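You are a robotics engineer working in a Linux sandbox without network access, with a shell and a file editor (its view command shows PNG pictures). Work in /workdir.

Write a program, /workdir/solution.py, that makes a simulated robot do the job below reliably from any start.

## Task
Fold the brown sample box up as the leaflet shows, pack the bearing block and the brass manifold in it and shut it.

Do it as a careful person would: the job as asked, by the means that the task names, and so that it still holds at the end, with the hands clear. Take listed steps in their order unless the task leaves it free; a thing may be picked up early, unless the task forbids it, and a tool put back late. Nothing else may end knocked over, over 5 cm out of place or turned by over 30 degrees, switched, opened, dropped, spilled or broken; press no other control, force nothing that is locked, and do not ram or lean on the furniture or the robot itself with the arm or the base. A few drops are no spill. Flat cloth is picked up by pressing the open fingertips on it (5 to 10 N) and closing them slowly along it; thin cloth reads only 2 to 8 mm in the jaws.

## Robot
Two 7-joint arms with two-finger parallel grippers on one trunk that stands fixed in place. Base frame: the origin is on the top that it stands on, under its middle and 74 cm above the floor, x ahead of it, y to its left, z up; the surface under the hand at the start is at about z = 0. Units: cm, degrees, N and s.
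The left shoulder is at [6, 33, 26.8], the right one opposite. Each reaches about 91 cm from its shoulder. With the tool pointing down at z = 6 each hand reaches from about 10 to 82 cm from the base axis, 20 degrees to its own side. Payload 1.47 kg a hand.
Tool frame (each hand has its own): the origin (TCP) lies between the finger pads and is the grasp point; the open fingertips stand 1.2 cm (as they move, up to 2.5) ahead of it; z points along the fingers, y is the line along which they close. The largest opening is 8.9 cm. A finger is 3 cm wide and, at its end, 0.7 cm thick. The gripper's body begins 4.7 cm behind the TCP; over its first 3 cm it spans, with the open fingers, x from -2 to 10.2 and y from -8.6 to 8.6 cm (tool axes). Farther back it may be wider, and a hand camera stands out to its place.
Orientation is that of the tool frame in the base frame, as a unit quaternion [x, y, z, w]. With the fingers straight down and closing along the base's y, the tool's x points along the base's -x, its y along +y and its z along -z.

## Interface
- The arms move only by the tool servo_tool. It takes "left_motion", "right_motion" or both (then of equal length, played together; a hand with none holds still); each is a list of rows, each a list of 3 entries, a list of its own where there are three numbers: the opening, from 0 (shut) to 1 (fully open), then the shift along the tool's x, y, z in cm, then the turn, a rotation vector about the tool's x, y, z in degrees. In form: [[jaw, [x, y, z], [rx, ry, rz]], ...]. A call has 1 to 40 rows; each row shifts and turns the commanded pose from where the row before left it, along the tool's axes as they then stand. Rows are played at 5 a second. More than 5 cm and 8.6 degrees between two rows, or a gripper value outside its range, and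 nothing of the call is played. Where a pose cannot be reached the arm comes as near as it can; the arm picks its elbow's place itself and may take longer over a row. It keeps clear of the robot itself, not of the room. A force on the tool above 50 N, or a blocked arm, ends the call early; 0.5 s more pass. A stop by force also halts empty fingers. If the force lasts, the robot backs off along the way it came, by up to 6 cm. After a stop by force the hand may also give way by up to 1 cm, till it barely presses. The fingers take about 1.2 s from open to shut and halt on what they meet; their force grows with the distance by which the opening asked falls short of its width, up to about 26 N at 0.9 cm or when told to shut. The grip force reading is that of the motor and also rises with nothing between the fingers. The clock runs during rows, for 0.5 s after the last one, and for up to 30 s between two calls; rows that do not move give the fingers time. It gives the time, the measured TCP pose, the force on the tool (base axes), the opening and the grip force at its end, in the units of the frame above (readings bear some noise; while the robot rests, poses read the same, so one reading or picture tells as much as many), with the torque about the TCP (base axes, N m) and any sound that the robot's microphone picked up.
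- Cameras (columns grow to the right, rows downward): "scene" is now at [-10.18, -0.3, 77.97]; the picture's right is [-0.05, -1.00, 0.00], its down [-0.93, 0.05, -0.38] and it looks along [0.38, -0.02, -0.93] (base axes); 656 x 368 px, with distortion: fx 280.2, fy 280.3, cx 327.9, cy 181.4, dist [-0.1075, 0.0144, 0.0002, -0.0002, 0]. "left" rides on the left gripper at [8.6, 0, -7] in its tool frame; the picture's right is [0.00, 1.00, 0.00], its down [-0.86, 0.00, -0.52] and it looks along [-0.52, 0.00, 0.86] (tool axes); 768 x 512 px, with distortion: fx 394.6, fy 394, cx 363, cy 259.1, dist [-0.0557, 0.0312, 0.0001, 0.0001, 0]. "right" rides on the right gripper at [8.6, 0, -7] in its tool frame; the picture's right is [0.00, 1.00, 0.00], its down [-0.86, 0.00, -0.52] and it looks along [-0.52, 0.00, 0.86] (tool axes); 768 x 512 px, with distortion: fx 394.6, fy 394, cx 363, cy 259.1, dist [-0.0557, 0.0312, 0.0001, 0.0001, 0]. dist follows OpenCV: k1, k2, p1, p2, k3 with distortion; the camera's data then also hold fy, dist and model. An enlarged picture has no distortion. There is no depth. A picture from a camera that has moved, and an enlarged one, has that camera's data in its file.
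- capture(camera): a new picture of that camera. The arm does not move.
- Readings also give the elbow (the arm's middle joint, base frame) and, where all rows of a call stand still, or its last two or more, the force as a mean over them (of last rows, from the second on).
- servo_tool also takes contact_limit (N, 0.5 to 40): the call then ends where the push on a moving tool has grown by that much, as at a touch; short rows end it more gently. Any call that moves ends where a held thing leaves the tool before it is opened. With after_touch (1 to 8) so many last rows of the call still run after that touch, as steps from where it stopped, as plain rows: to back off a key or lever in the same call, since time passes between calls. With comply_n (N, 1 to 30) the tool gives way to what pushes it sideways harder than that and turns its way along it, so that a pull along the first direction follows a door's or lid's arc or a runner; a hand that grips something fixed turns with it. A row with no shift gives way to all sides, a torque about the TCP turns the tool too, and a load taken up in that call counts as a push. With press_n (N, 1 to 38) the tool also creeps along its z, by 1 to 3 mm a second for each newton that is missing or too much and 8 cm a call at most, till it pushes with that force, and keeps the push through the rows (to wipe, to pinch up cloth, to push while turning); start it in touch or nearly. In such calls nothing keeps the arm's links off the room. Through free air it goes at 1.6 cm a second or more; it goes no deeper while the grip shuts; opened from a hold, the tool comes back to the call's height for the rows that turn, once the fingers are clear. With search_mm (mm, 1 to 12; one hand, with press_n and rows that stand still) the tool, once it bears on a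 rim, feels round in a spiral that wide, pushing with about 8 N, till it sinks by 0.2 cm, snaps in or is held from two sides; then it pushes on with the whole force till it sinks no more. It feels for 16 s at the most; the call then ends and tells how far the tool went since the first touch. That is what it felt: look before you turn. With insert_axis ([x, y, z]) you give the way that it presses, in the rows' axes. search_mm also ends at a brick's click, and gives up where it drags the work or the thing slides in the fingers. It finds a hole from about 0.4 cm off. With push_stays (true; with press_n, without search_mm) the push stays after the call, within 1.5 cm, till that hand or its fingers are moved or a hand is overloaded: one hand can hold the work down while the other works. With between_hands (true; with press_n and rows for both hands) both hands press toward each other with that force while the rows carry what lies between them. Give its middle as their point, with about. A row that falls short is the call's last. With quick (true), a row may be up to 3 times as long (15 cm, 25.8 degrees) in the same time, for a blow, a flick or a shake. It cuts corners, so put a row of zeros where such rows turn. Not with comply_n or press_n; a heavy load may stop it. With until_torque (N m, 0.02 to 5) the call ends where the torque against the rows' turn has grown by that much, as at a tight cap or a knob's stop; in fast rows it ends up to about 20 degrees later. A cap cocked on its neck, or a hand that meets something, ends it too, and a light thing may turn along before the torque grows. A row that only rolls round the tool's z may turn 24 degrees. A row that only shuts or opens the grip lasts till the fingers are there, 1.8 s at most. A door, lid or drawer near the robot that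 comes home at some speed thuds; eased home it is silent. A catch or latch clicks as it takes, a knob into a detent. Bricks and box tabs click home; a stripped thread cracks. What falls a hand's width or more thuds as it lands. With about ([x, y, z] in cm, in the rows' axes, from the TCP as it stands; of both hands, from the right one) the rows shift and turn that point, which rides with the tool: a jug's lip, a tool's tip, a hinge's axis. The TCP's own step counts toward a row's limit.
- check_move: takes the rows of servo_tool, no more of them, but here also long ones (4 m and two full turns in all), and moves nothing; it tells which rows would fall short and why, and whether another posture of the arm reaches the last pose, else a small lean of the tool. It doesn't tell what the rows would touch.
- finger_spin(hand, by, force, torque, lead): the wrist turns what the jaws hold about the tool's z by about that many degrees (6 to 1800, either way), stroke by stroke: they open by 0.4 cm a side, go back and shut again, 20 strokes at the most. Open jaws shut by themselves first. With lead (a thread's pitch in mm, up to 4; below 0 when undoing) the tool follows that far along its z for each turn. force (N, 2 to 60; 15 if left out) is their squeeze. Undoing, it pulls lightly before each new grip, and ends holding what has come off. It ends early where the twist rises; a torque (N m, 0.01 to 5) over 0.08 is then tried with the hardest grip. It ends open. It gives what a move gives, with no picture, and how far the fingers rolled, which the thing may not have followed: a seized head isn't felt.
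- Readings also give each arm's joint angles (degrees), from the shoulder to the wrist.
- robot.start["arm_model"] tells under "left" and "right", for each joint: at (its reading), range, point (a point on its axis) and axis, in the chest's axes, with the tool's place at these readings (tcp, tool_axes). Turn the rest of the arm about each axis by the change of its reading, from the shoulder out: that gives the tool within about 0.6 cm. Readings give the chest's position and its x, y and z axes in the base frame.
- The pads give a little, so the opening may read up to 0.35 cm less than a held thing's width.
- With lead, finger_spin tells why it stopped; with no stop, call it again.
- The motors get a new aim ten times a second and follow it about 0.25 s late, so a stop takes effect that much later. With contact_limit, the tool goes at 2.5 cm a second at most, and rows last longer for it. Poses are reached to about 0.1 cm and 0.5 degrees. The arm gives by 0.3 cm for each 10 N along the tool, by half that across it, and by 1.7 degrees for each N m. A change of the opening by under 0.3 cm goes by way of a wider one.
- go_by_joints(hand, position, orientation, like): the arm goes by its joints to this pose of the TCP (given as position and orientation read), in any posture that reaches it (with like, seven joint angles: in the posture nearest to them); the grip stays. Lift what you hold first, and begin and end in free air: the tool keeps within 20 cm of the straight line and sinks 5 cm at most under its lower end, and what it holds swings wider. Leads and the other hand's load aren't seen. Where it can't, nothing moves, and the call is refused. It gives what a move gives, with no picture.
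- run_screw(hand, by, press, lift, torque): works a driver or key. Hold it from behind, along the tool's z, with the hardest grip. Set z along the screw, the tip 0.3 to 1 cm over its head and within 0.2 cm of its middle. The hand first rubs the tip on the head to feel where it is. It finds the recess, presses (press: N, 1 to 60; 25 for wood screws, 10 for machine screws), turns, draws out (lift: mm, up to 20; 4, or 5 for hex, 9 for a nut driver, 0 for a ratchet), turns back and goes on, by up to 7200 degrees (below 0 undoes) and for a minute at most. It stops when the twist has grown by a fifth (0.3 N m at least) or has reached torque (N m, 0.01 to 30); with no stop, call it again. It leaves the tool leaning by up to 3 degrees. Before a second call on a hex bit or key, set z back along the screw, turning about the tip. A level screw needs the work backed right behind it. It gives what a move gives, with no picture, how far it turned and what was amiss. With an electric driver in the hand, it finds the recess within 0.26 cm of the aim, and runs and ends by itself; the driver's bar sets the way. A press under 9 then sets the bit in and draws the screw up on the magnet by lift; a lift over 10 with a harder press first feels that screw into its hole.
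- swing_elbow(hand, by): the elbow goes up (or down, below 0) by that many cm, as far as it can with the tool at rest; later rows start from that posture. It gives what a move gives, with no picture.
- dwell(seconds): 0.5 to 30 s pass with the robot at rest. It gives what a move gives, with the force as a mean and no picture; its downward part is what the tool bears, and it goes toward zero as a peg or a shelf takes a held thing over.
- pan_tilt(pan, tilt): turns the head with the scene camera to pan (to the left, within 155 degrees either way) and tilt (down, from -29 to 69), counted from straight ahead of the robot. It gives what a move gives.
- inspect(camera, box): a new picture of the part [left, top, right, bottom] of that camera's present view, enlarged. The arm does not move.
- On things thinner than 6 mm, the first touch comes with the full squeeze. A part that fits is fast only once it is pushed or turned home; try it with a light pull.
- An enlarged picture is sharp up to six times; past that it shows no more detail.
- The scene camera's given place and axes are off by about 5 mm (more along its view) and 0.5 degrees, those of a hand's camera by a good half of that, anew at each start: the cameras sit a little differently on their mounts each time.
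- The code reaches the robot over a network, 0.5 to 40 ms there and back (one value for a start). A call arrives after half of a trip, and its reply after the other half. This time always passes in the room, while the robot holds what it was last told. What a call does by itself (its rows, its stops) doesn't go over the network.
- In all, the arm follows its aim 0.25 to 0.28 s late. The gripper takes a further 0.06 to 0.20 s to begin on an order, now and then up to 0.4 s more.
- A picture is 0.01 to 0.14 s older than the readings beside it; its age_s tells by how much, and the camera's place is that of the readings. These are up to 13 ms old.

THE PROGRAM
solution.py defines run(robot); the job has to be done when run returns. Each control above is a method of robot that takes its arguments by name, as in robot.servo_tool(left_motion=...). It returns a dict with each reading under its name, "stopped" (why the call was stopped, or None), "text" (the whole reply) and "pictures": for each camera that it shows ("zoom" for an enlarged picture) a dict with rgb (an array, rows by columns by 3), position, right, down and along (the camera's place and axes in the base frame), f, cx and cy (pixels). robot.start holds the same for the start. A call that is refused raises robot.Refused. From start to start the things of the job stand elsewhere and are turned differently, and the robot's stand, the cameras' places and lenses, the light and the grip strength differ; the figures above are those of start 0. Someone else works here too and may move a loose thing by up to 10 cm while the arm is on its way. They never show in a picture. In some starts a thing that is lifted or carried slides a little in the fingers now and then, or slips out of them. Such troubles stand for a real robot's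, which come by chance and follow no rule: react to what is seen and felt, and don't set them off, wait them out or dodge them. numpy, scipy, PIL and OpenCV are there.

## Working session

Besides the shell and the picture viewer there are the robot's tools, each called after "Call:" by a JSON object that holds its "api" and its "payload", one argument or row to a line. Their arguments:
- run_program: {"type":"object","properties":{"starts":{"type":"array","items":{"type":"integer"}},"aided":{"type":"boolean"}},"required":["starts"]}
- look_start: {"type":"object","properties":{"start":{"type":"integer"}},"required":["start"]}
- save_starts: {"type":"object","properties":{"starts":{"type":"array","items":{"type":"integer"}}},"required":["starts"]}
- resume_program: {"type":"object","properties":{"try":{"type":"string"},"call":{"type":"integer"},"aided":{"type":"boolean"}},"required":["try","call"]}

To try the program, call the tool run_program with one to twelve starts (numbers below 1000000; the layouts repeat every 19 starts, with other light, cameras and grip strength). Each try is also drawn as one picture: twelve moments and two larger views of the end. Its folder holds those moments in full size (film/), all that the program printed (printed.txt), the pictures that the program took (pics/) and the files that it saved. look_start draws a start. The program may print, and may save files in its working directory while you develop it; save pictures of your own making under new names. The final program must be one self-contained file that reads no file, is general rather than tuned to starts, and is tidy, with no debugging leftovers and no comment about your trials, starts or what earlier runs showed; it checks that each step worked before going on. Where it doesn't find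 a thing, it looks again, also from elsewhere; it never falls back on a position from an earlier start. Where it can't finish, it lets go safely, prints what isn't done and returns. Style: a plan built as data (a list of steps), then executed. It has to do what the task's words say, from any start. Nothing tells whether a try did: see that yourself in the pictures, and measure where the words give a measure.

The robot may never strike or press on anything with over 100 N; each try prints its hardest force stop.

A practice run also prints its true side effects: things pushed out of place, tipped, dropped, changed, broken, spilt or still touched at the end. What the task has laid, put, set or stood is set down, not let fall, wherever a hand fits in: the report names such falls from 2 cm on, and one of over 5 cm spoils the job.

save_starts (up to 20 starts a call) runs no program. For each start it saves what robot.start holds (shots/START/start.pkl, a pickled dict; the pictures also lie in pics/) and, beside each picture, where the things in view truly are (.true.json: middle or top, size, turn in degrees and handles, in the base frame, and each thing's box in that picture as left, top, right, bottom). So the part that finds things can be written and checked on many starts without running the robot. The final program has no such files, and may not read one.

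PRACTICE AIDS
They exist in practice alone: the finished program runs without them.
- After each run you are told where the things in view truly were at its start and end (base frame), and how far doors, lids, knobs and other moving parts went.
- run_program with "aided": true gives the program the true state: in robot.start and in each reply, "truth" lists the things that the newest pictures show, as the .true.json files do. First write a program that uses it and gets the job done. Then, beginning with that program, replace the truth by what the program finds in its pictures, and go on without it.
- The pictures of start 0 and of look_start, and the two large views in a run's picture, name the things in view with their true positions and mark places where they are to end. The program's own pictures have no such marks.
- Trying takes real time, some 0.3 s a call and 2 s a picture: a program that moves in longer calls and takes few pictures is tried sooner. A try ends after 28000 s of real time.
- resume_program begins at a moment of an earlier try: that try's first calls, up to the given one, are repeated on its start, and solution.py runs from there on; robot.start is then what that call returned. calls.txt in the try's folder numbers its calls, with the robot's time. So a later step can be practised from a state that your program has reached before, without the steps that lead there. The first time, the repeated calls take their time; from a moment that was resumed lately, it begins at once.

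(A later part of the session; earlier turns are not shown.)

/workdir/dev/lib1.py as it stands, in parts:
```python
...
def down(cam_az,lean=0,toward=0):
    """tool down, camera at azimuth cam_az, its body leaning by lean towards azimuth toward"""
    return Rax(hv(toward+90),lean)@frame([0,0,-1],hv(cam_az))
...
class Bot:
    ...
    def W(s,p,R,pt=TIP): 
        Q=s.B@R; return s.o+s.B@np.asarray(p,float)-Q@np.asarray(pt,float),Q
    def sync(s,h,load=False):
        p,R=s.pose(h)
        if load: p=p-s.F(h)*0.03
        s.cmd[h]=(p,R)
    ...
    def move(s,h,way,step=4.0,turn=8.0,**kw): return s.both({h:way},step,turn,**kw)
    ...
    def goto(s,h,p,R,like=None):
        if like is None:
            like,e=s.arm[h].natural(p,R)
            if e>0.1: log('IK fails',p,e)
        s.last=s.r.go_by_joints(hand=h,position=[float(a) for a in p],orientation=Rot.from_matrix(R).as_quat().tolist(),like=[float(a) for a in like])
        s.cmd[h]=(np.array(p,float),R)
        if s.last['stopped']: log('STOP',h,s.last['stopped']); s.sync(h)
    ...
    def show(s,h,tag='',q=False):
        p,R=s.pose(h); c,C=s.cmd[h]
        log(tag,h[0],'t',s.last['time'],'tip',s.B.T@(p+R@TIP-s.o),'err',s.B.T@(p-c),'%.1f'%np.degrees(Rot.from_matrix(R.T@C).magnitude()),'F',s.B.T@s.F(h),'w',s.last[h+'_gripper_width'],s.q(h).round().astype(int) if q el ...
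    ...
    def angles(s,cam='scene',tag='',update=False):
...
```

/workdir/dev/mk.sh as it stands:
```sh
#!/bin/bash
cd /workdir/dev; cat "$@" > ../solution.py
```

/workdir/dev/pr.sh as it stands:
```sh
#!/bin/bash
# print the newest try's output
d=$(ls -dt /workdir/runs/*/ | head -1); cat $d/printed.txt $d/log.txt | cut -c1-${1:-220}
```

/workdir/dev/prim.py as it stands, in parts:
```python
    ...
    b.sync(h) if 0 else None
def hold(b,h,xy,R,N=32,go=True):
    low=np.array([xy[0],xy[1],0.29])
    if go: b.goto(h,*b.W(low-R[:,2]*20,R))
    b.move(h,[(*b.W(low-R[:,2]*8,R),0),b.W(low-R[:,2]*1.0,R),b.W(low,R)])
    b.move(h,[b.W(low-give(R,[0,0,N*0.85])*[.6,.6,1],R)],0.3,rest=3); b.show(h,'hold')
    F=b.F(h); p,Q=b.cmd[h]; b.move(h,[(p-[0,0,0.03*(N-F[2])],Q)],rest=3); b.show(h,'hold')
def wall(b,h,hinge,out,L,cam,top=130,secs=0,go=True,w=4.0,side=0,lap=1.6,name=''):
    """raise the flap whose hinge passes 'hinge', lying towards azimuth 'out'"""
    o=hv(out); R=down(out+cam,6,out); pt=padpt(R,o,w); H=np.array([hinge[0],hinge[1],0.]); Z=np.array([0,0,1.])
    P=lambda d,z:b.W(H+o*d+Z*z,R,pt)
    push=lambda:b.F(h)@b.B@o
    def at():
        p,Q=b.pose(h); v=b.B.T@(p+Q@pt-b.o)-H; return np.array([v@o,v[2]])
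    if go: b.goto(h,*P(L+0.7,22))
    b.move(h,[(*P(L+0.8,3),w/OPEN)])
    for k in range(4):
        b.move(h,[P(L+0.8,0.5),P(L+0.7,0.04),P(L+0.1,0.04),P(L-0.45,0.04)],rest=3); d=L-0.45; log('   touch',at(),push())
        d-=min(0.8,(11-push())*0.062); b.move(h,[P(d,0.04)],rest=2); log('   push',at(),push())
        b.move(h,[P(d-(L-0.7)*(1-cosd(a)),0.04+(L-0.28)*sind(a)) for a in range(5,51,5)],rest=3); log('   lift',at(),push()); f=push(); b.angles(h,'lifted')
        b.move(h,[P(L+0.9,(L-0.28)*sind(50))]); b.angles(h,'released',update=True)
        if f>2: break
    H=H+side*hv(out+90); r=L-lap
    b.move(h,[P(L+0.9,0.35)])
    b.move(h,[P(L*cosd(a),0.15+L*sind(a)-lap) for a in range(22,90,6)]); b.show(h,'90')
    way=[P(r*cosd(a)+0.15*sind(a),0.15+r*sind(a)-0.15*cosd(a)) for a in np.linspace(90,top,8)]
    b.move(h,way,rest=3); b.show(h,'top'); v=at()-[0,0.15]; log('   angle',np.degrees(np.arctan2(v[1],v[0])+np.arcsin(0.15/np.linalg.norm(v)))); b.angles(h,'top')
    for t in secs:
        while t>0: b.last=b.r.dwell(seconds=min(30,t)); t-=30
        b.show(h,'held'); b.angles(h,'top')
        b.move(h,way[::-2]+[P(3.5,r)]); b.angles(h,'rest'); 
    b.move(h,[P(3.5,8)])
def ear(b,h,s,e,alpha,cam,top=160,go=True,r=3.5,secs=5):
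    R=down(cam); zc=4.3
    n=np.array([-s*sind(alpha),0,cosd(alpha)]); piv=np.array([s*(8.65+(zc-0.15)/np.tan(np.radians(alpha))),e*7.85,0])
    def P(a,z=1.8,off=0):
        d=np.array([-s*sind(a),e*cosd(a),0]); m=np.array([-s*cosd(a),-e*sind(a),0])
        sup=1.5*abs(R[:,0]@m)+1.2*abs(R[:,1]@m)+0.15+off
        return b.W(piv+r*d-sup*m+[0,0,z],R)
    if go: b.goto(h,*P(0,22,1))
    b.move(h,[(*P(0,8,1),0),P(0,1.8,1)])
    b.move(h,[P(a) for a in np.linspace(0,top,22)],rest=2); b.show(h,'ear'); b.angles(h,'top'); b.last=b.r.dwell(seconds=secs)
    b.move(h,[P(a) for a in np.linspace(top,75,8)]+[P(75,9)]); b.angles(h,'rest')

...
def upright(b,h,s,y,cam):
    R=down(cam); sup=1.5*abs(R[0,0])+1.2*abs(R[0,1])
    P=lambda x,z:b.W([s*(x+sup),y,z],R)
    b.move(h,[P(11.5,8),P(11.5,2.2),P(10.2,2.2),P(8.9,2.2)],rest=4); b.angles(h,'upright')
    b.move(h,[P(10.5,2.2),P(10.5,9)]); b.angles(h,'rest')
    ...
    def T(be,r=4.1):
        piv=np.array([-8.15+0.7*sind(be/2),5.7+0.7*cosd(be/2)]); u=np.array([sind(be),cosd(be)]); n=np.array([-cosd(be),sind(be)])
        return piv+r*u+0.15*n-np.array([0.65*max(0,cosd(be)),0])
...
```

```bash
cd /workdir/dev; python3 - <<'EOF'
s=open('prim.py').read()
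s=s.replace("b.show(h,'down')","").replace("b.move(h,way[::-2]+[P(3.5,r)]); b.angles(h,'rest'); ","b.move(h,way[::-2]+[P(2.5,r)]); b.angles(h,'rest'); ").replace("b.move(h,[P(3.5,8)])","b.move(h,[P(2.5,8)])")
s=s.replace("        b.show(h,'held'); b.angles(h,'top')\n","")
s=s.replace("d-=min(0.8,(11-push())*0.062)","d-=min(0.8,(12-push())*0.062)")
s=s.replace("def ear(b,h,s,e,alpha,cam,top=160,go=True,r=3.5,secs=5):\n    R=down(cam); zc=4.3","def ear(b,h,s,e,alpha,cam,top=153,go=True,r=3.5,secs=5):\n    R=down(cam); zc=4.3")
s=s.replace("[(*P(0,8,1),0),P(0,1.8,1)]","[(*P(-20,8,1),0),P(-20,1.8,1)]").replace("np.linspace(0,top,22)","np.linspace(-15,top,22)")
s=s.replace("P(8.9,2.2)],rest=4)","P(8.7,2.2)],rest=4)")
s+='''
def unhold(b,h,to):
    p,R=b.cmd[h]; b.move(h,[(p-R[:,2]*1.5+[0,0,.3],R)],0.4); b.sync(h); p,R=b.cmd[h]
    b.move(h,[(p-R[:,2]*10,R),b.W(to,b.B.T@R)])
'''
open('prim.py','w').write(s)
EOF
cat > e9.py <<'EOF'
def run(robot):
    b=Bot(robot); b.angles('right',update=True); h='left'
    hold(b,'right',(0,-5),down(-90,15,-90)); b.angles('right',update=True)
    wall(b,h,(8.65,-0.5),0,5.25,90,top=160,secs=[6],side=4.5)
    R=b.B.T@b.cmd[h][1]; b.move(h,[b.W([5,6,9],R),b.W([-13,3,9],down(90,6,180))])
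    wall(b,h,(-8.65,-0.5),180,5.25,-90,top=160,secs=[6],side=-4.5,go=False)
    R=down(90)
    b.move(h,[(*b.W([-10,10,10],R),0)]); b.angles(h,update=True)
    ear(b,h,-1,1,82,90,go=False); b.angles(h,update=True)
    ear(b,h,1,1,82,90,go=False); b.angles('scene')
    b.move(h,[b.W([0,14,14],R)])
    unhold(b,'right',[0,-14,14]); h='right'
    hold(b,'left',(0,3),down(90,15,90),go=False); b.angles('right',update=True)
    R=down(-90); b.move(h,[b.W([-10,-12,10],R)])
    ear(b,h,-1,-1,75,-90,go=False); b.angles(h,update=True)
    ear(b,h,1,-1,75,-90,go=False)
    upright(b,h,1,-4,-90); upright(b,h,-1,-4,-90); b.angles('scene')
EOF
./mk.sh lib1.py kin0.py prim.py e9.py
```

```text
(no output)
```

Call:
{"api": "resume_program", "payload": {
  "try": "021_start13",
  "call": 32,
  "aided": true
}}

```text
start 13: the program ran to its end; ended at 191 s after 84 calls; force stops 3, the hardest at 58 N; side effects: sb box is still touched; picture: runs/029_start13/film.png
truly, at the start (base frame, cm): brown sample box middle [15.6, -2.5, 0.2], turned 7.0 degrees; bearing block middle [56.1, -35.2, 0.9], turned -60.0 degrees; brown sample box inside top [15.6, -2.4, 0.3], turned 7.0 degrees; brass manifold middle [26.1, 29.0, 0.9], turned -147.0 degrees; leaflet middle [44.9, 3.0, 13.3], turned -92.0 degrees; brown sample box right back ear middle [25.6, 9.5, 0.2], turned to 0.0 degrees (shut 90.0, open 0.0); stapler arm middle [39.5, -30.9, 4.1], turned to -0.0 degrees (shut 0.0, open 9.0); brown sample box right side middle [26.9, -1.1, 0.2], turned to -0.0 degrees (shut 90.0, open 0.0); brown sample box right front ear middle [28.2, -11.8, 0.2], turned to -0.0 degrees (shut 90.0, open 0.0); brown sample box right lid wing middle [23.1, 20.2, 0.2], turned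 to 0.0 degrees (shut 90.0, open 0.0); stapler middle [39.5, -31.0, 1.6], turned 77.0 degrees; brown sample box back wall middle [14.2, 8.3, 0.2], turned to -0.0 degrees (shut 90.0, open 0.0); brown sample box inner wall middle [17.7, -19.5, 0.2], turned to -0.0 degrees (shut 90.0, open 0.0); brown sample box wall top middle [17.3, -16.5, 0.2], turned to -0.0 degrees (shut 90.0, open 0.0); brown sample box front wall middle [16.9, -13.4, 0.2], turned to -0.0 degrees (shut 90.0, open 0.0); brown sample box lid middle [12.9, 18.6, 0.2], turned to 0.0 degrees (shut 90.0, open 0.0)
truly, at the end (base frame, cm): brown sample box middle [24.4, -4.7, 0.2], turned 12.0 degrees; bearing block middle [56.1, -35.2, 0.9], turned -60.0 degrees; brown sample box inside top [24.3, -4.6, 0.3], turned 12.0 degrees; brown sample box right side middle [33.1, -2.9, 2.9], turned to 85.0 degrees (shut 90.0, open 0.0); brown sample box right back ear middle [30.4, 7.5, 2.9], turned to 8.8 degrees (shut 90.0, open 0.0); brown sample box back wall middle [22.1, 5.9, 0.2], turned to 0.4 degrees (shut 90.0, open 0.0); brown sample box left back ear middle [16.9, 1.6, 3.1], turned to 91.8 degrees (shut 90.0, open 0.0); brown sample box left side middle [15.7, -6.6, 2.9], turned to 85.6 degrees (shut 90.0, open 0.0); brown sample box left front ear middle [16.8, -17.1, 2.8], turned to -24.2 degrees (shut 90.0, open 0.0); brown sample box right front ear middle [35.8, -13.2, 2.9], turned to -9.5 degrees (shut 90.0, open 0.0); brown sample box front wall middle [26.7, -15.4, 0.2], turned to 0.2 degrees (shut 90.0, open 0.0); brown sample box lid middle [19.9, 16.1, 0.2], turned to -0.4 degrees (shut 90.0, open 0.0); brown sample box right lid wing middle [29.9, 18.6, 0.2], turned to 0.2 degrees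 (shut 90.0, open 0.0); brown sample box wall top middle [27.3, -18.4, 0.2], turned to 0.0 degrees (shut 90.0, open 0.0); brown sample box inner wall middle [28.0, -21.4, 0.2], turned to 0.0 degrees (shut 90.0, open 0.0); brown sample box left lid wing middle [9.7, 14.2, 0.2], turned to 0.1 degrees (shut 90.0, open 0.0)
truly, parts that move: brown sample box right back ear turns from 90 (shut) to 0 (open) degrees: 0 at the start, -24.6 to 11.5 on the way, 8.8 at the end; stapler arm turns from 0 (shut) to 9 (open) degrees: -0 at the start, -0 to -0 on the way, -0 at the end; brown sample box right side turns from 90 (shut) to 0 (open) degrees: -0 at the start, -0 to 145.2 on the way, 85 at the end; brown sample box right front ear turns from 90 (shut) to 0 (open) degrees: -0 at the start, -24.6 to -0 on the way, -9.5 at the end; brown sample box right lid wing turns from 90 (shut) to 0 (open) degrees: 0 at the start, 0 to 0.3 on the way, 0.2 at the end; brown sample box back wall turns from 90 (shut) to 0 (open) degrees: -0 at the start, -0 to 0.4 on the way, 0.4 at the end; brown sample box inner wall turns from 90 (shut) to 0 (open) degrees: -0 at the start, -0 to -0 on the way, 0 at the end; brown sample box wall top turns from 90 (shut) to 0 (open) degrees: -0 at the start, -0 to -0 on the way, 0 at the end
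```

```bash
cd /workdir/dev; ./pr.sh 150 | tail -75; tail -1 $(ls -dt ../runs/*/ | head -1)calls.txt
```

```text
  [1]  ([26.8, -2.8, 0.2], 4.0, 0) 
   >> stopped in row 6 (right hand): the force on the tool passed its limit at 50 N (the readings are from after the stop); the commanded pose is now 
   >> stopped in row 6 (right hand): the force on the tool passed its limit at 58 N (the readings are from after the stop); the commanded pose is now 
hold r t 52.7 tip [-0.01 -5.2   0.65] err [0. 0. 0.] 0.0 F [-0.95 -2.14  4.6 ] w 0.0 
hold r t 54.1 tip [ 0.1  -5.07  0.6 ] err [0.1  0.13 0.77] 0.3 F [-7.79 -5.27 36.4 ] w 0.0 
  [2]  ([26.9, -2.7, 0.2], 4.0, 0) lbe=0.4
   touch [5.32 0.19] 7.460803434825445
   push [5.3  0.26] 10.416520006948648
   lift [3.5  4.11] 7.5493895089086
  [3] lifted ([26.9, -2.7, 0.2], 4.0, 0) rs=47.8
  [4] released ([26.9, -2.7, 0.2], 4.0, 0) rs=20.1
90 l t 70.2 tip [7.1  3.95 4.11] err [ 0.25 -0.04  0.18] 0.3 F [ 2.94 -0.91  1.9 ] w 4.09 
top l t 72.9 tip [3.82 3.9  2.4 ] err [ 0.5  -0.09  0.73] 1.1 F [ 6.51  4.16 13.  ] w 4.2 
   angle 145.23180982928716
  [5] top ([26.9, -2.6, 0.2], 5.0, 0) rs=142.7 rbe=-16.6 rfe=-16.7
  [6] rest ([26.9, -2.6, 0.2], 5.0, 0) rs=85 rbe=-9.6 rfe=-9.6
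   touch [5.23 0.08] 8.061439206765545
   push [5.07 0.08] 10.05168900169499
   lift [3.36 3.8 ] 10.531641426485871
  [7] lifted ([27.3, -2.6, 0.2], 4.0, 0) ls=43.1
  [8] released ([27.3, -2.6, 0.2], 4.0, 0) ls=16.9
90 l t 96.2 tip [-6.97  3.94  3.93] err [-0.13 -0.05 -0.  ] 0.3 F [-3.45 -0.66  0.3 ] w 4.13 
top l t 99.0 tip [-3.57  3.88  2.03] err [-0.25 -0.12  0.36] 1.2 F [-9.46  5.27 17.2 ] w 4.31 
   angle 152.38743573546313
  [9] top ([27.4, -2.6, 0.1], 4.0, 0) ls=148.1 lbe=-30.4 lfe=-30.4
  [10] rest ([27.4, -2.5, 0.2], 4.0, 0) ls=89.3 lbe=-24.6 lfe=-24.6
  [11]  ([27.4, -2.5, 0.2], 4.0, 0) 
ear l t 116.3 tip [-6.01  5.67  1.73] err [-0.06  0.07 -0.07] 0.2 F [ 0.3  -0.02  0.6 ] w 0.0 
  [12] top ([27.7, -2.7, 0.2], 2.0, 0) lbe=156.4 fw=1 ls=79.1
  [13] rest ([27.6, -2.6, 0.2], 2.0, 0) lbe=92.1
  [14]  ([27.6, -2.6, 0.2], 2.0, 0) 
   >> stopped in row 19 (right hand): the force on the tool passed its limit at 52 N (the readings are from after the stop); the commanded pose is now
ear l t 132.2 tip [ 6.53 10.29  2.17] err [0. 0. 0.] 0.0 F [0.91 0.17 0.3 ] w 0.0 
  [15] top ([25.9, -3.7, 0.2], 9.0, 0) rbe=10.5 rs=94.9 ls=85.6
  [16] rest ([24.2, -4.5, 0.2], 12.0, 0) fw=0.3 rs=85.1 rbe=8.9
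  [17]  ([24.2, -4.5, 0.2], 12.0, 0) 
hold l t 148.2 tip [0.07 2.76 0.59] err [ 0.06 -0.38  1.17] 0.4 F [-6.91  8.55 34.3 ] w 0.0 
hold l t 149.5 tip [0.08 2.74 0.59] err [ 0.08 -0.4   1.11] 0.3 F [-7.15  7.35 32.9 ] w 0.0 
  [18]  ([24.2, -4.6, 0.1], 12.0, 0) 
   >> right hand out of reach, approached as far as the arm can: row 3 (row 3: joint 4, 7 at its end (1 is at the shoulder); short by 1.1 cm and 0.0 d
ear r t 157.9 tip [-6.42 -5.5   5.92] err [0.08 0.11 4.12] 0.5 F [ 0.06 -0.22 -0.7 ] w 0.0 
  [19] top ([24.3, -4.7, 0.1], 12.0, 0) bw=0.4 lfe=-24.2 l=-0.4
  [20] rest ([24.3, -4.7, 0.1], 12.0, 0) 
  [21]  ([24.3, -4.7, 0.1], 12.0, 0) 
ear r t 173.6 tip [ 6.56 -5.58  5.87] err [0.1  0.03 4.07] 0.5 F [ 1.2  -1.07  0.4 ] w 0.0 
  [22] top ([24.3, -4.7, 0.1], 12.0, 0) 
  [23] rest ([24.4, -4.7, 0.2], 12.0, 0) 
  [24] upright ([24.4, -4.7, 0.2], 12.0, 0) 
  [25] rest ([24.4, -4.7, 0.2], 12.0, 0) 
  [26] upright ([24.4, -4.7, 0.2], 12.0, 0) 
  [27] rest ([24.4, -4.7, 0.2], 12.0, 0) 
  [28]  ([24.4, -4.7, 0.2], 12.0, 0) 
116 190.5 s capture
```

```bash
cd /workdir/dev; python3 - <<'EOF'
s=open('prim.py').read()
i=s.index('def hold('); j=s.index('def wall(')
s=s[:i]+'''def lean_on(b,h,N):
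    for k in range(6):
        F=b.F(h); e=np.array([0,0,N])-F
        if k and abs(e[2])<2 and np.hypot(*e[:2])<2: break
        p,Q=b.cmd[h]; b.move(h,[(p-e*[0.028,0.028,0.027],Q)],0.3,rest=3)
    b.show(h,'hold %d'%k)
def hold(b,h,xy,R,N=30,go=True):
    low=np.array([xy[0],xy[1],0.29+1.4*abs(R[2,0])])
    if go: b.goto(h,*b.W(low-R[:,2]*20,R))
    b.move(h,[(*b.W(low-R[:,2]*8,R),0),b.W(low-R[:,2]*1.0,R),b.W(low,R),b.W(low-[0,0,0.2],R)],rest=3)
    lean_on(b,h,N)
'''+s[j:]
open('prim.py','w').write(s)
EOF
cat > e9.py <<'EOF'
def run(robot):
    b=Bot(robot); b.angles('right',update=True); h='left'
    hold(b,'right',(0,-5),down(0,18,-90)); b.angles('right',update=True)
    wall(b,h,(8.65,-0.5),0,5.25,90,top=160,secs=[6],side=4.5)
    R=b.B.T@b.cmd[h][1]; b.move(h,[b.W([5,6,9],R),b.W([-13,3,9],down(90,6,180))]); lean_on(b,'right',30); b.angles(h,update=True)
    wall(b,h,(-8.65,-0.5),180,5.25,-90,top=160,secs=[6],side=-4.5,go=False)
    R=down(70); lean_on(b,'right',15)
    b.move(h,[(*b.W([-10,10,10],R),0)]); b.angles(h,update=True)
    ear(b,h,-1,1,82,70,go=False); b.angles(h,update=True)
    ear(b,h,1,1,82,70,go=False); b.angles('scene')
    b.move(h,[b.W([0,14,14],R)])
    unhold(b,'right',[0,-14,14]); h='right'
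    hold(b,'left',(0,3),down(0,18,90),N=15); b.angles('right',update=True)
    R=down(-60); b.goto(h,*b.W([-8,-14,20],R))
    ear(b,h,-1,-1,75,-60,go=False); b.angles(h,update=True)
    ear(b,h,1,-1,75,-60,go=False)
    upright(b,h,1,-4,-90); upright(b,h,-1,-4,-90); b.angles('scene')
EOF
./mk.sh lib1.py kin0.py prim.py e9.py
```

```text
(no output)
```

Call:
{"api": "resume_program", "payload": {
  "try": "021_start13",
  "call": 32,
  "aided": true
}}

```text
start 13: the program ran to its end; ended at 206 s after 100 calls; force stops 2, the hardest at 60 N; side effects: none; picture: runs/030_start13/film.png
truly, at the start (base frame, cm): brown sample box middle [15.6, -2.5, 0.2], turned 7.0 degrees; bearing block middle [56.1, -35.2, 0.9], turned -60.0 degrees; brown sample box inside top [15.6, -2.4, 0.3], turned 7.0 degrees; brass manifold middle [26.1, 29.0, 0.9], turned -147.0 degrees; leaflet middle [44.9, 3.0, 13.3], turned -92.0 degrees; brown sample box right back ear middle [25.6, 9.5, 0.2], turned to 0.0 degrees (shut 90.0, open 0.0); stapler arm middle [39.5, -30.9, 4.1], turned to -0.0 degrees (shut 0.0, open 9.0); brown sample box right side middle [26.9, -1.1, 0.2], turned to -0.0 degrees (shut 90.0, open 0.0); brown sample box right front ear middle [28.2, -11.8, 0.2], turned to -0.0 degrees (shut 90.0, open 0.0); brown sample box right lid wing middle [23.1, 20.2, 0.2], turned to 0.0 degrees (shut 90.0, open 0.0); stapler middle [39.5, -31.0, 1.6], turned 77.0 degrees; brown sample box back wall middle [14.2, 8.3, 0.2], turned to -0.0 degrees (shut 90.0, open 0.0); brown sample box inner wall middle [17.7, -19.5, 0.2], turned to -0.0 degrees (shut 90.0, open 0.0); brown sample box wall top middle [17.3, -16.5, 0.2], turned to -0.0 degrees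 (shut 90.0, open 0.0); brown sample box front wall middle [16.9, -13.4, 0.2], turned to -0.0 degrees (shut 90.0, open 0.0); brown sample box lid middle [12.9, 18.6, 0.2], turned to 0.0 degrees (shut 90.0, open 0.0)
truly, at the end (base frame, cm): brown sample box middle [34.5, 0.6, 0.2], turned 9.0 degrees; bearing block middle [56.1, -35.2, 0.9], turned -60.0 degrees; brown sample box inside top [34.5, 0.8, 0.3], turned 9.0 degrees; brass manifold middle [27.0, 45.9, 0.9], turned -120.0 degrees; brown sample box left side middle [26.1, -0.6, 3.0], turned to 91.4 degrees (shut 90.0, open 0.0); brown sample box left front ear middle [28.3, -11.1, 3.0], turned to 11.7 degrees (shut 90.0, open 0.0); brown sample box front wall middle [36.2, -10.2, 0.2], turned to -1.2 degrees (shut 90.0, open 0.0); brown sample box left back ear middle [24.6, 10.0, 2.9], turned to 2.6 degrees (shut 90.0, open 0.0); brown sample box wall top middle [36.7, -13.2, 0.2], turned to 1.1 degrees (shut 90.0, open 0.0); brown sample box back wall middle [32.9, 11.5, 0.2], turned to 0.3 degrees (shut 90.0, open 0.0); brown sample box right side middle [43.7, 2.1, 2.9], turned to 76.2 degrees (shut 90.0, open 0.0); brown sample box right back ear middle [39.7, 9.4, 3.5], turned to 90.0 degrees (shut 90.0, open 0.0); brown sample box inner wall middle [37.1, -16.2, 0.2], turned to 1.1 degrees (shut 90.0, open 0.0); brown sample box right front ear middle [45.5, -8.5, 2.9], turned to -3.2 degrees (shut 90.0, open 0.0); brown sample box lid middle [31.3, 21.7, 0.2], turned to -0.0 degrees (shut 90.0, open 0.0); brown sample box left lid wing middle [21.1, 20.5, 0.2], turned to 0.3 degrees (shut 90.0, open 0.0)
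truly, parts that move: brown sample box right back ear turns from 90 (shut) to 0 (open) degrees: 0 at the start, -24.9 to 155.1 on the way, 90 at the end; stapler arm turns from 0 (shut) to 9 (open) degrees: -0 at the start, -0 to -0 on the way, -0 at the end; brown sample box right side turns from 90 (shut) to 0 (open) degrees: -0 at the start, -0 to 145.3 on the way, 76.2 at the end; brown sample box right front ear turns from 90 (shut) to 0 (open) degrees: -0 at the start, -24.9 to -0 on the way, -3.2 at the end; brown sample box right lid wing turns from 90 (shut) to 0 (open) degrees: 0 at the start, 0 to 0.1 on the way, 0.1 at the end; brown sample box back wall turns from 90 (shut) to 0 (open) degrees: -0 at the start, -4.1 to 0.9 on the way, 0.3 at the end; brown sample box inner wall turns from 90 (shut) to 0 (open) degrees: -0 at the start, -0 to 1.1 on the way, 1.1 at the end; brown sample box wall top turns from 90 (shut) to 0 (open) degrees: -0 at the start, -0 to 2.4 on the way, 1.1 at the end
```

```bash
cd /workdir/dev; ./pr.sh 150 | tail -75; tail -1 $(ls -dt ../runs/*/ | head -1)calls.txt
```

```text
  [1]  ([26.8, -2.8, 0.2], 4.0, 0) 
hold 5 r t 61.8 tip [ 0.11 -4.96  0.29] err [0.5  0.46 1.12] 1.3 F [ 0.11  0.19 29.4 ] w 0.0 
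  [2]  ([26.8, -2.7, 0.2], 4.0, 0) lbe=0.4
   touch [5.36 0.26] 7.3819739719227
   push [5.31 0.27] 10.175153312650208
   lift [3.47 4.15] 8.036317581073895
  [3] lifted ([26.8, -2.7, 0.2], 5.0, 0) rs=48.2
  [4] released ([26.8, -2.7, 0.2], 5.0, 0) rs=20.5
90 l t 78.2 tip [7.06 3.93 4.09] err [ 0.22 -0.06  0.16] 0.3 F [4.47 0.61 0.7 ] w 4.06 
top l t 81.0 tip [3.89 3.9  2.4 ] err [ 0.58 -0.09  0.73] 0.9 F [ 5.56  3.93 13.2 ] w 4.2 
   angle 144.67770551498975
  [5] top ([26.8, -2.7, 0.1], 5.0, 0) rs=142.8 rbe=-16.7 rfe=-16.8
  [6] rest ([26.8, -2.8, 0.2], 5.0, 0) rs=85.2 rbe=-10 rfe=-10
hold 2 r t 94.6 tip [-0.06 -5.07  0.26] err [0.5  0.48 1.07] 1.3 F [-0.08  0.21 28.8 ] w 0.0 
  [7]  ([26.8, -2.8, 0.2], 5.0, 0) 
   touch [5.33 0.1 ] 11.737666288933067
   push [5.32 0.1 ] 10.776333887940385
   lift [3.64 3.94] 9.649405575727153
  [8] lifted ([26.9, -2.8, 0.2], 4.0, 0) ls=45.1
  [9] released ([26.9, -2.8, 0.2], 4.0, 0) ls=18.5
90 l t 106.8 tip [-7.    3.98  3.88] err [-0.15 -0.03 -0.05] 0.5 F [-3.81  1.47  3.  ] w 4.07 
top l t 110.1 tip [-3.53  3.94  1.96] err [-0.21 -0.08  0.29] 1.2 F [-6.86  5.09 16.1 ] w 4.17 
   angle 153.70575463739377
  [10] top ([26.9, -2.8, 0.1], 4.0, 0) ls=151.3 lbe=-43.7 lfe=-43.7
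  [11] rest ([26.9, -2.8, 0.2], 4.0, 0) ls=90.9 lbe=-30.7 lfe=-30.7
hold 5 r t 126.5 tip [ 0.06 -5.03  0.3 ] err [0.36 0.3  0.57] 0.8 F [ 1.92  0.27 13.4 ] w 0.0 
  [12]  ([26.9, -2.8, 0.2], 4.0, 0) 
ear l t 134.2 tip [-6.12  6.92  1.16] err [-0.29  1.2  -0.64] 1.5 F [-6.56 25.22  5.9 ] w 0.0 
  [13] top ([29.0, -6.0, 0.3], -5.0, 1) lbe=27.9 ls=100.8 fw=1.5 bw=-4.1 l=3.1
  [14] rest ([29.2, -5.7, 0.2], -7.0, 0) ls=91.1 fw=0.9 lbe=3.7 bw=0 l=-0
  [15]  ([29.2, -5.7, 0.2], -7.0, 0) 
ear l t 149.8 tip [6.29 5.44 1.71] err [ 0.01  0.01 -0.09] 0.1 F [-0.36 -0.35 -0.7 ] w 0.0 
  [16] top ([29.1, -5.7, 0.2], -7.0, 0) rbe=155.1 rs=77.3
  [17] rest ([29.1, -5.7, 0.2], -7.0, 0) rbe=90.8 rs=76.2
  [18]  ([29.1, -5.7, 0.2], -7.0, 0) 
hold 5 l t 173.8 tip [0.03 2.93 0.3 ] err [ 0.33 -0.21  0.72] 0.8 F [-0.81  1.71 13.7 ] w 0.0 
  [19]  ([28.9, -5.8, 0.2], -7.0, 0) 
   >> right hand out of reach, approached as far as the arm can: row 1 (row 1: the arm would meet the robot's body; short by 1.1 cm and 0.0 degrees)
ear r t 179.2 tip [-13.69 -10.22   1.83] err [-7.35 -4.56  0.03] 0.2 F [-0.57 -0.27  0.2 ] w 0.0 
  [20] top ([28.9, -5.8, 0.2], -7.0, 0) 
   >> right hand out of reach, approached as far as the arm can: row 2 (row 2: the arm would meet the robot's body; short by 0.7 cm and 0.0 degrees)
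  [21] rest ([28.9, -5.8, 0.2], -7.0, 0) 
  [22]  ([28.9, -5.8, 0.2], -7.0, 0) 
   >> stopped in row 6 (right hand): the force on the tool passed its limit at 60 N (the readings are from after the stop); the commanded pose is now 
   >> stopped in row 3 (right hand): the force on the tool passed its limit at 54 N (the readings are from after the stop); the commanded pose is now 
ear r t 188.4 tip [  1.55 -11.66   0.83] err [0. 0. 0.] 0.0 F [0.68 0.18 3.8 ] w 0.0 
  [23] top ([33.5, -2.3, 0.2], 12.0, 0) lfe=27.3 ls=93.2 wt=0.8 iw=0.9 fw=0.5 bw=-0.6 lbe=2.6 rbe=90.1 rfe=-5.5
  [24] rest ([34.5, 0.6, 0.2], 9.0, 0) ls=91.4 lfe=11.7 fw=-1.2 bw=0.3 rfe=-3.2
  [25] upright ([34.5, 0.6, 0.2], 9.0, 0) 
  [26] rest ([34.5, 0.6, 0.2], 9.0, 0) 
  [27] upright ([34.5, 0.6, 0.2], 9.0, 0) 
  [28] rest ([34.5, 0.6, 0.2], 9.0, 0) 
  [29]  ([34.5, 0.6, 0.2], 9.0, 0) 
132 205.9 s capture
```

```bash
cd /workdir; ls; ls dev; wc -l dev/*.py
```

```text
dev
pics
runs
shots
solution.py
start0
v
e1.py
e2.py
e3.py
e4.py
e5.py
e6.py
e7.py
e8.py
e9.py
kin0.py
lib0.py
lib1.py
mk.sh
pr.sh
prim.py
sheet.py
t.py
t2.py
vis.py
   14 dev/e1.py
   18 dev/e2.py
   23 dev/e3.py
   26 dev/e4.py
   13 dev/e5.py
   17 dev/e6.py
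   15 dev/e7.py
   15 dev/e8.py
   17 dev/e9.py
   47 dev/kin0.py
   58 dev/lib0.py
   93 dev/lib1.py
  130 dev/prim.py
   14 dev/sheet.py
   23 dev/t.py
   22 dev/t2.py
   21 dev/vis.py
  566 total
```

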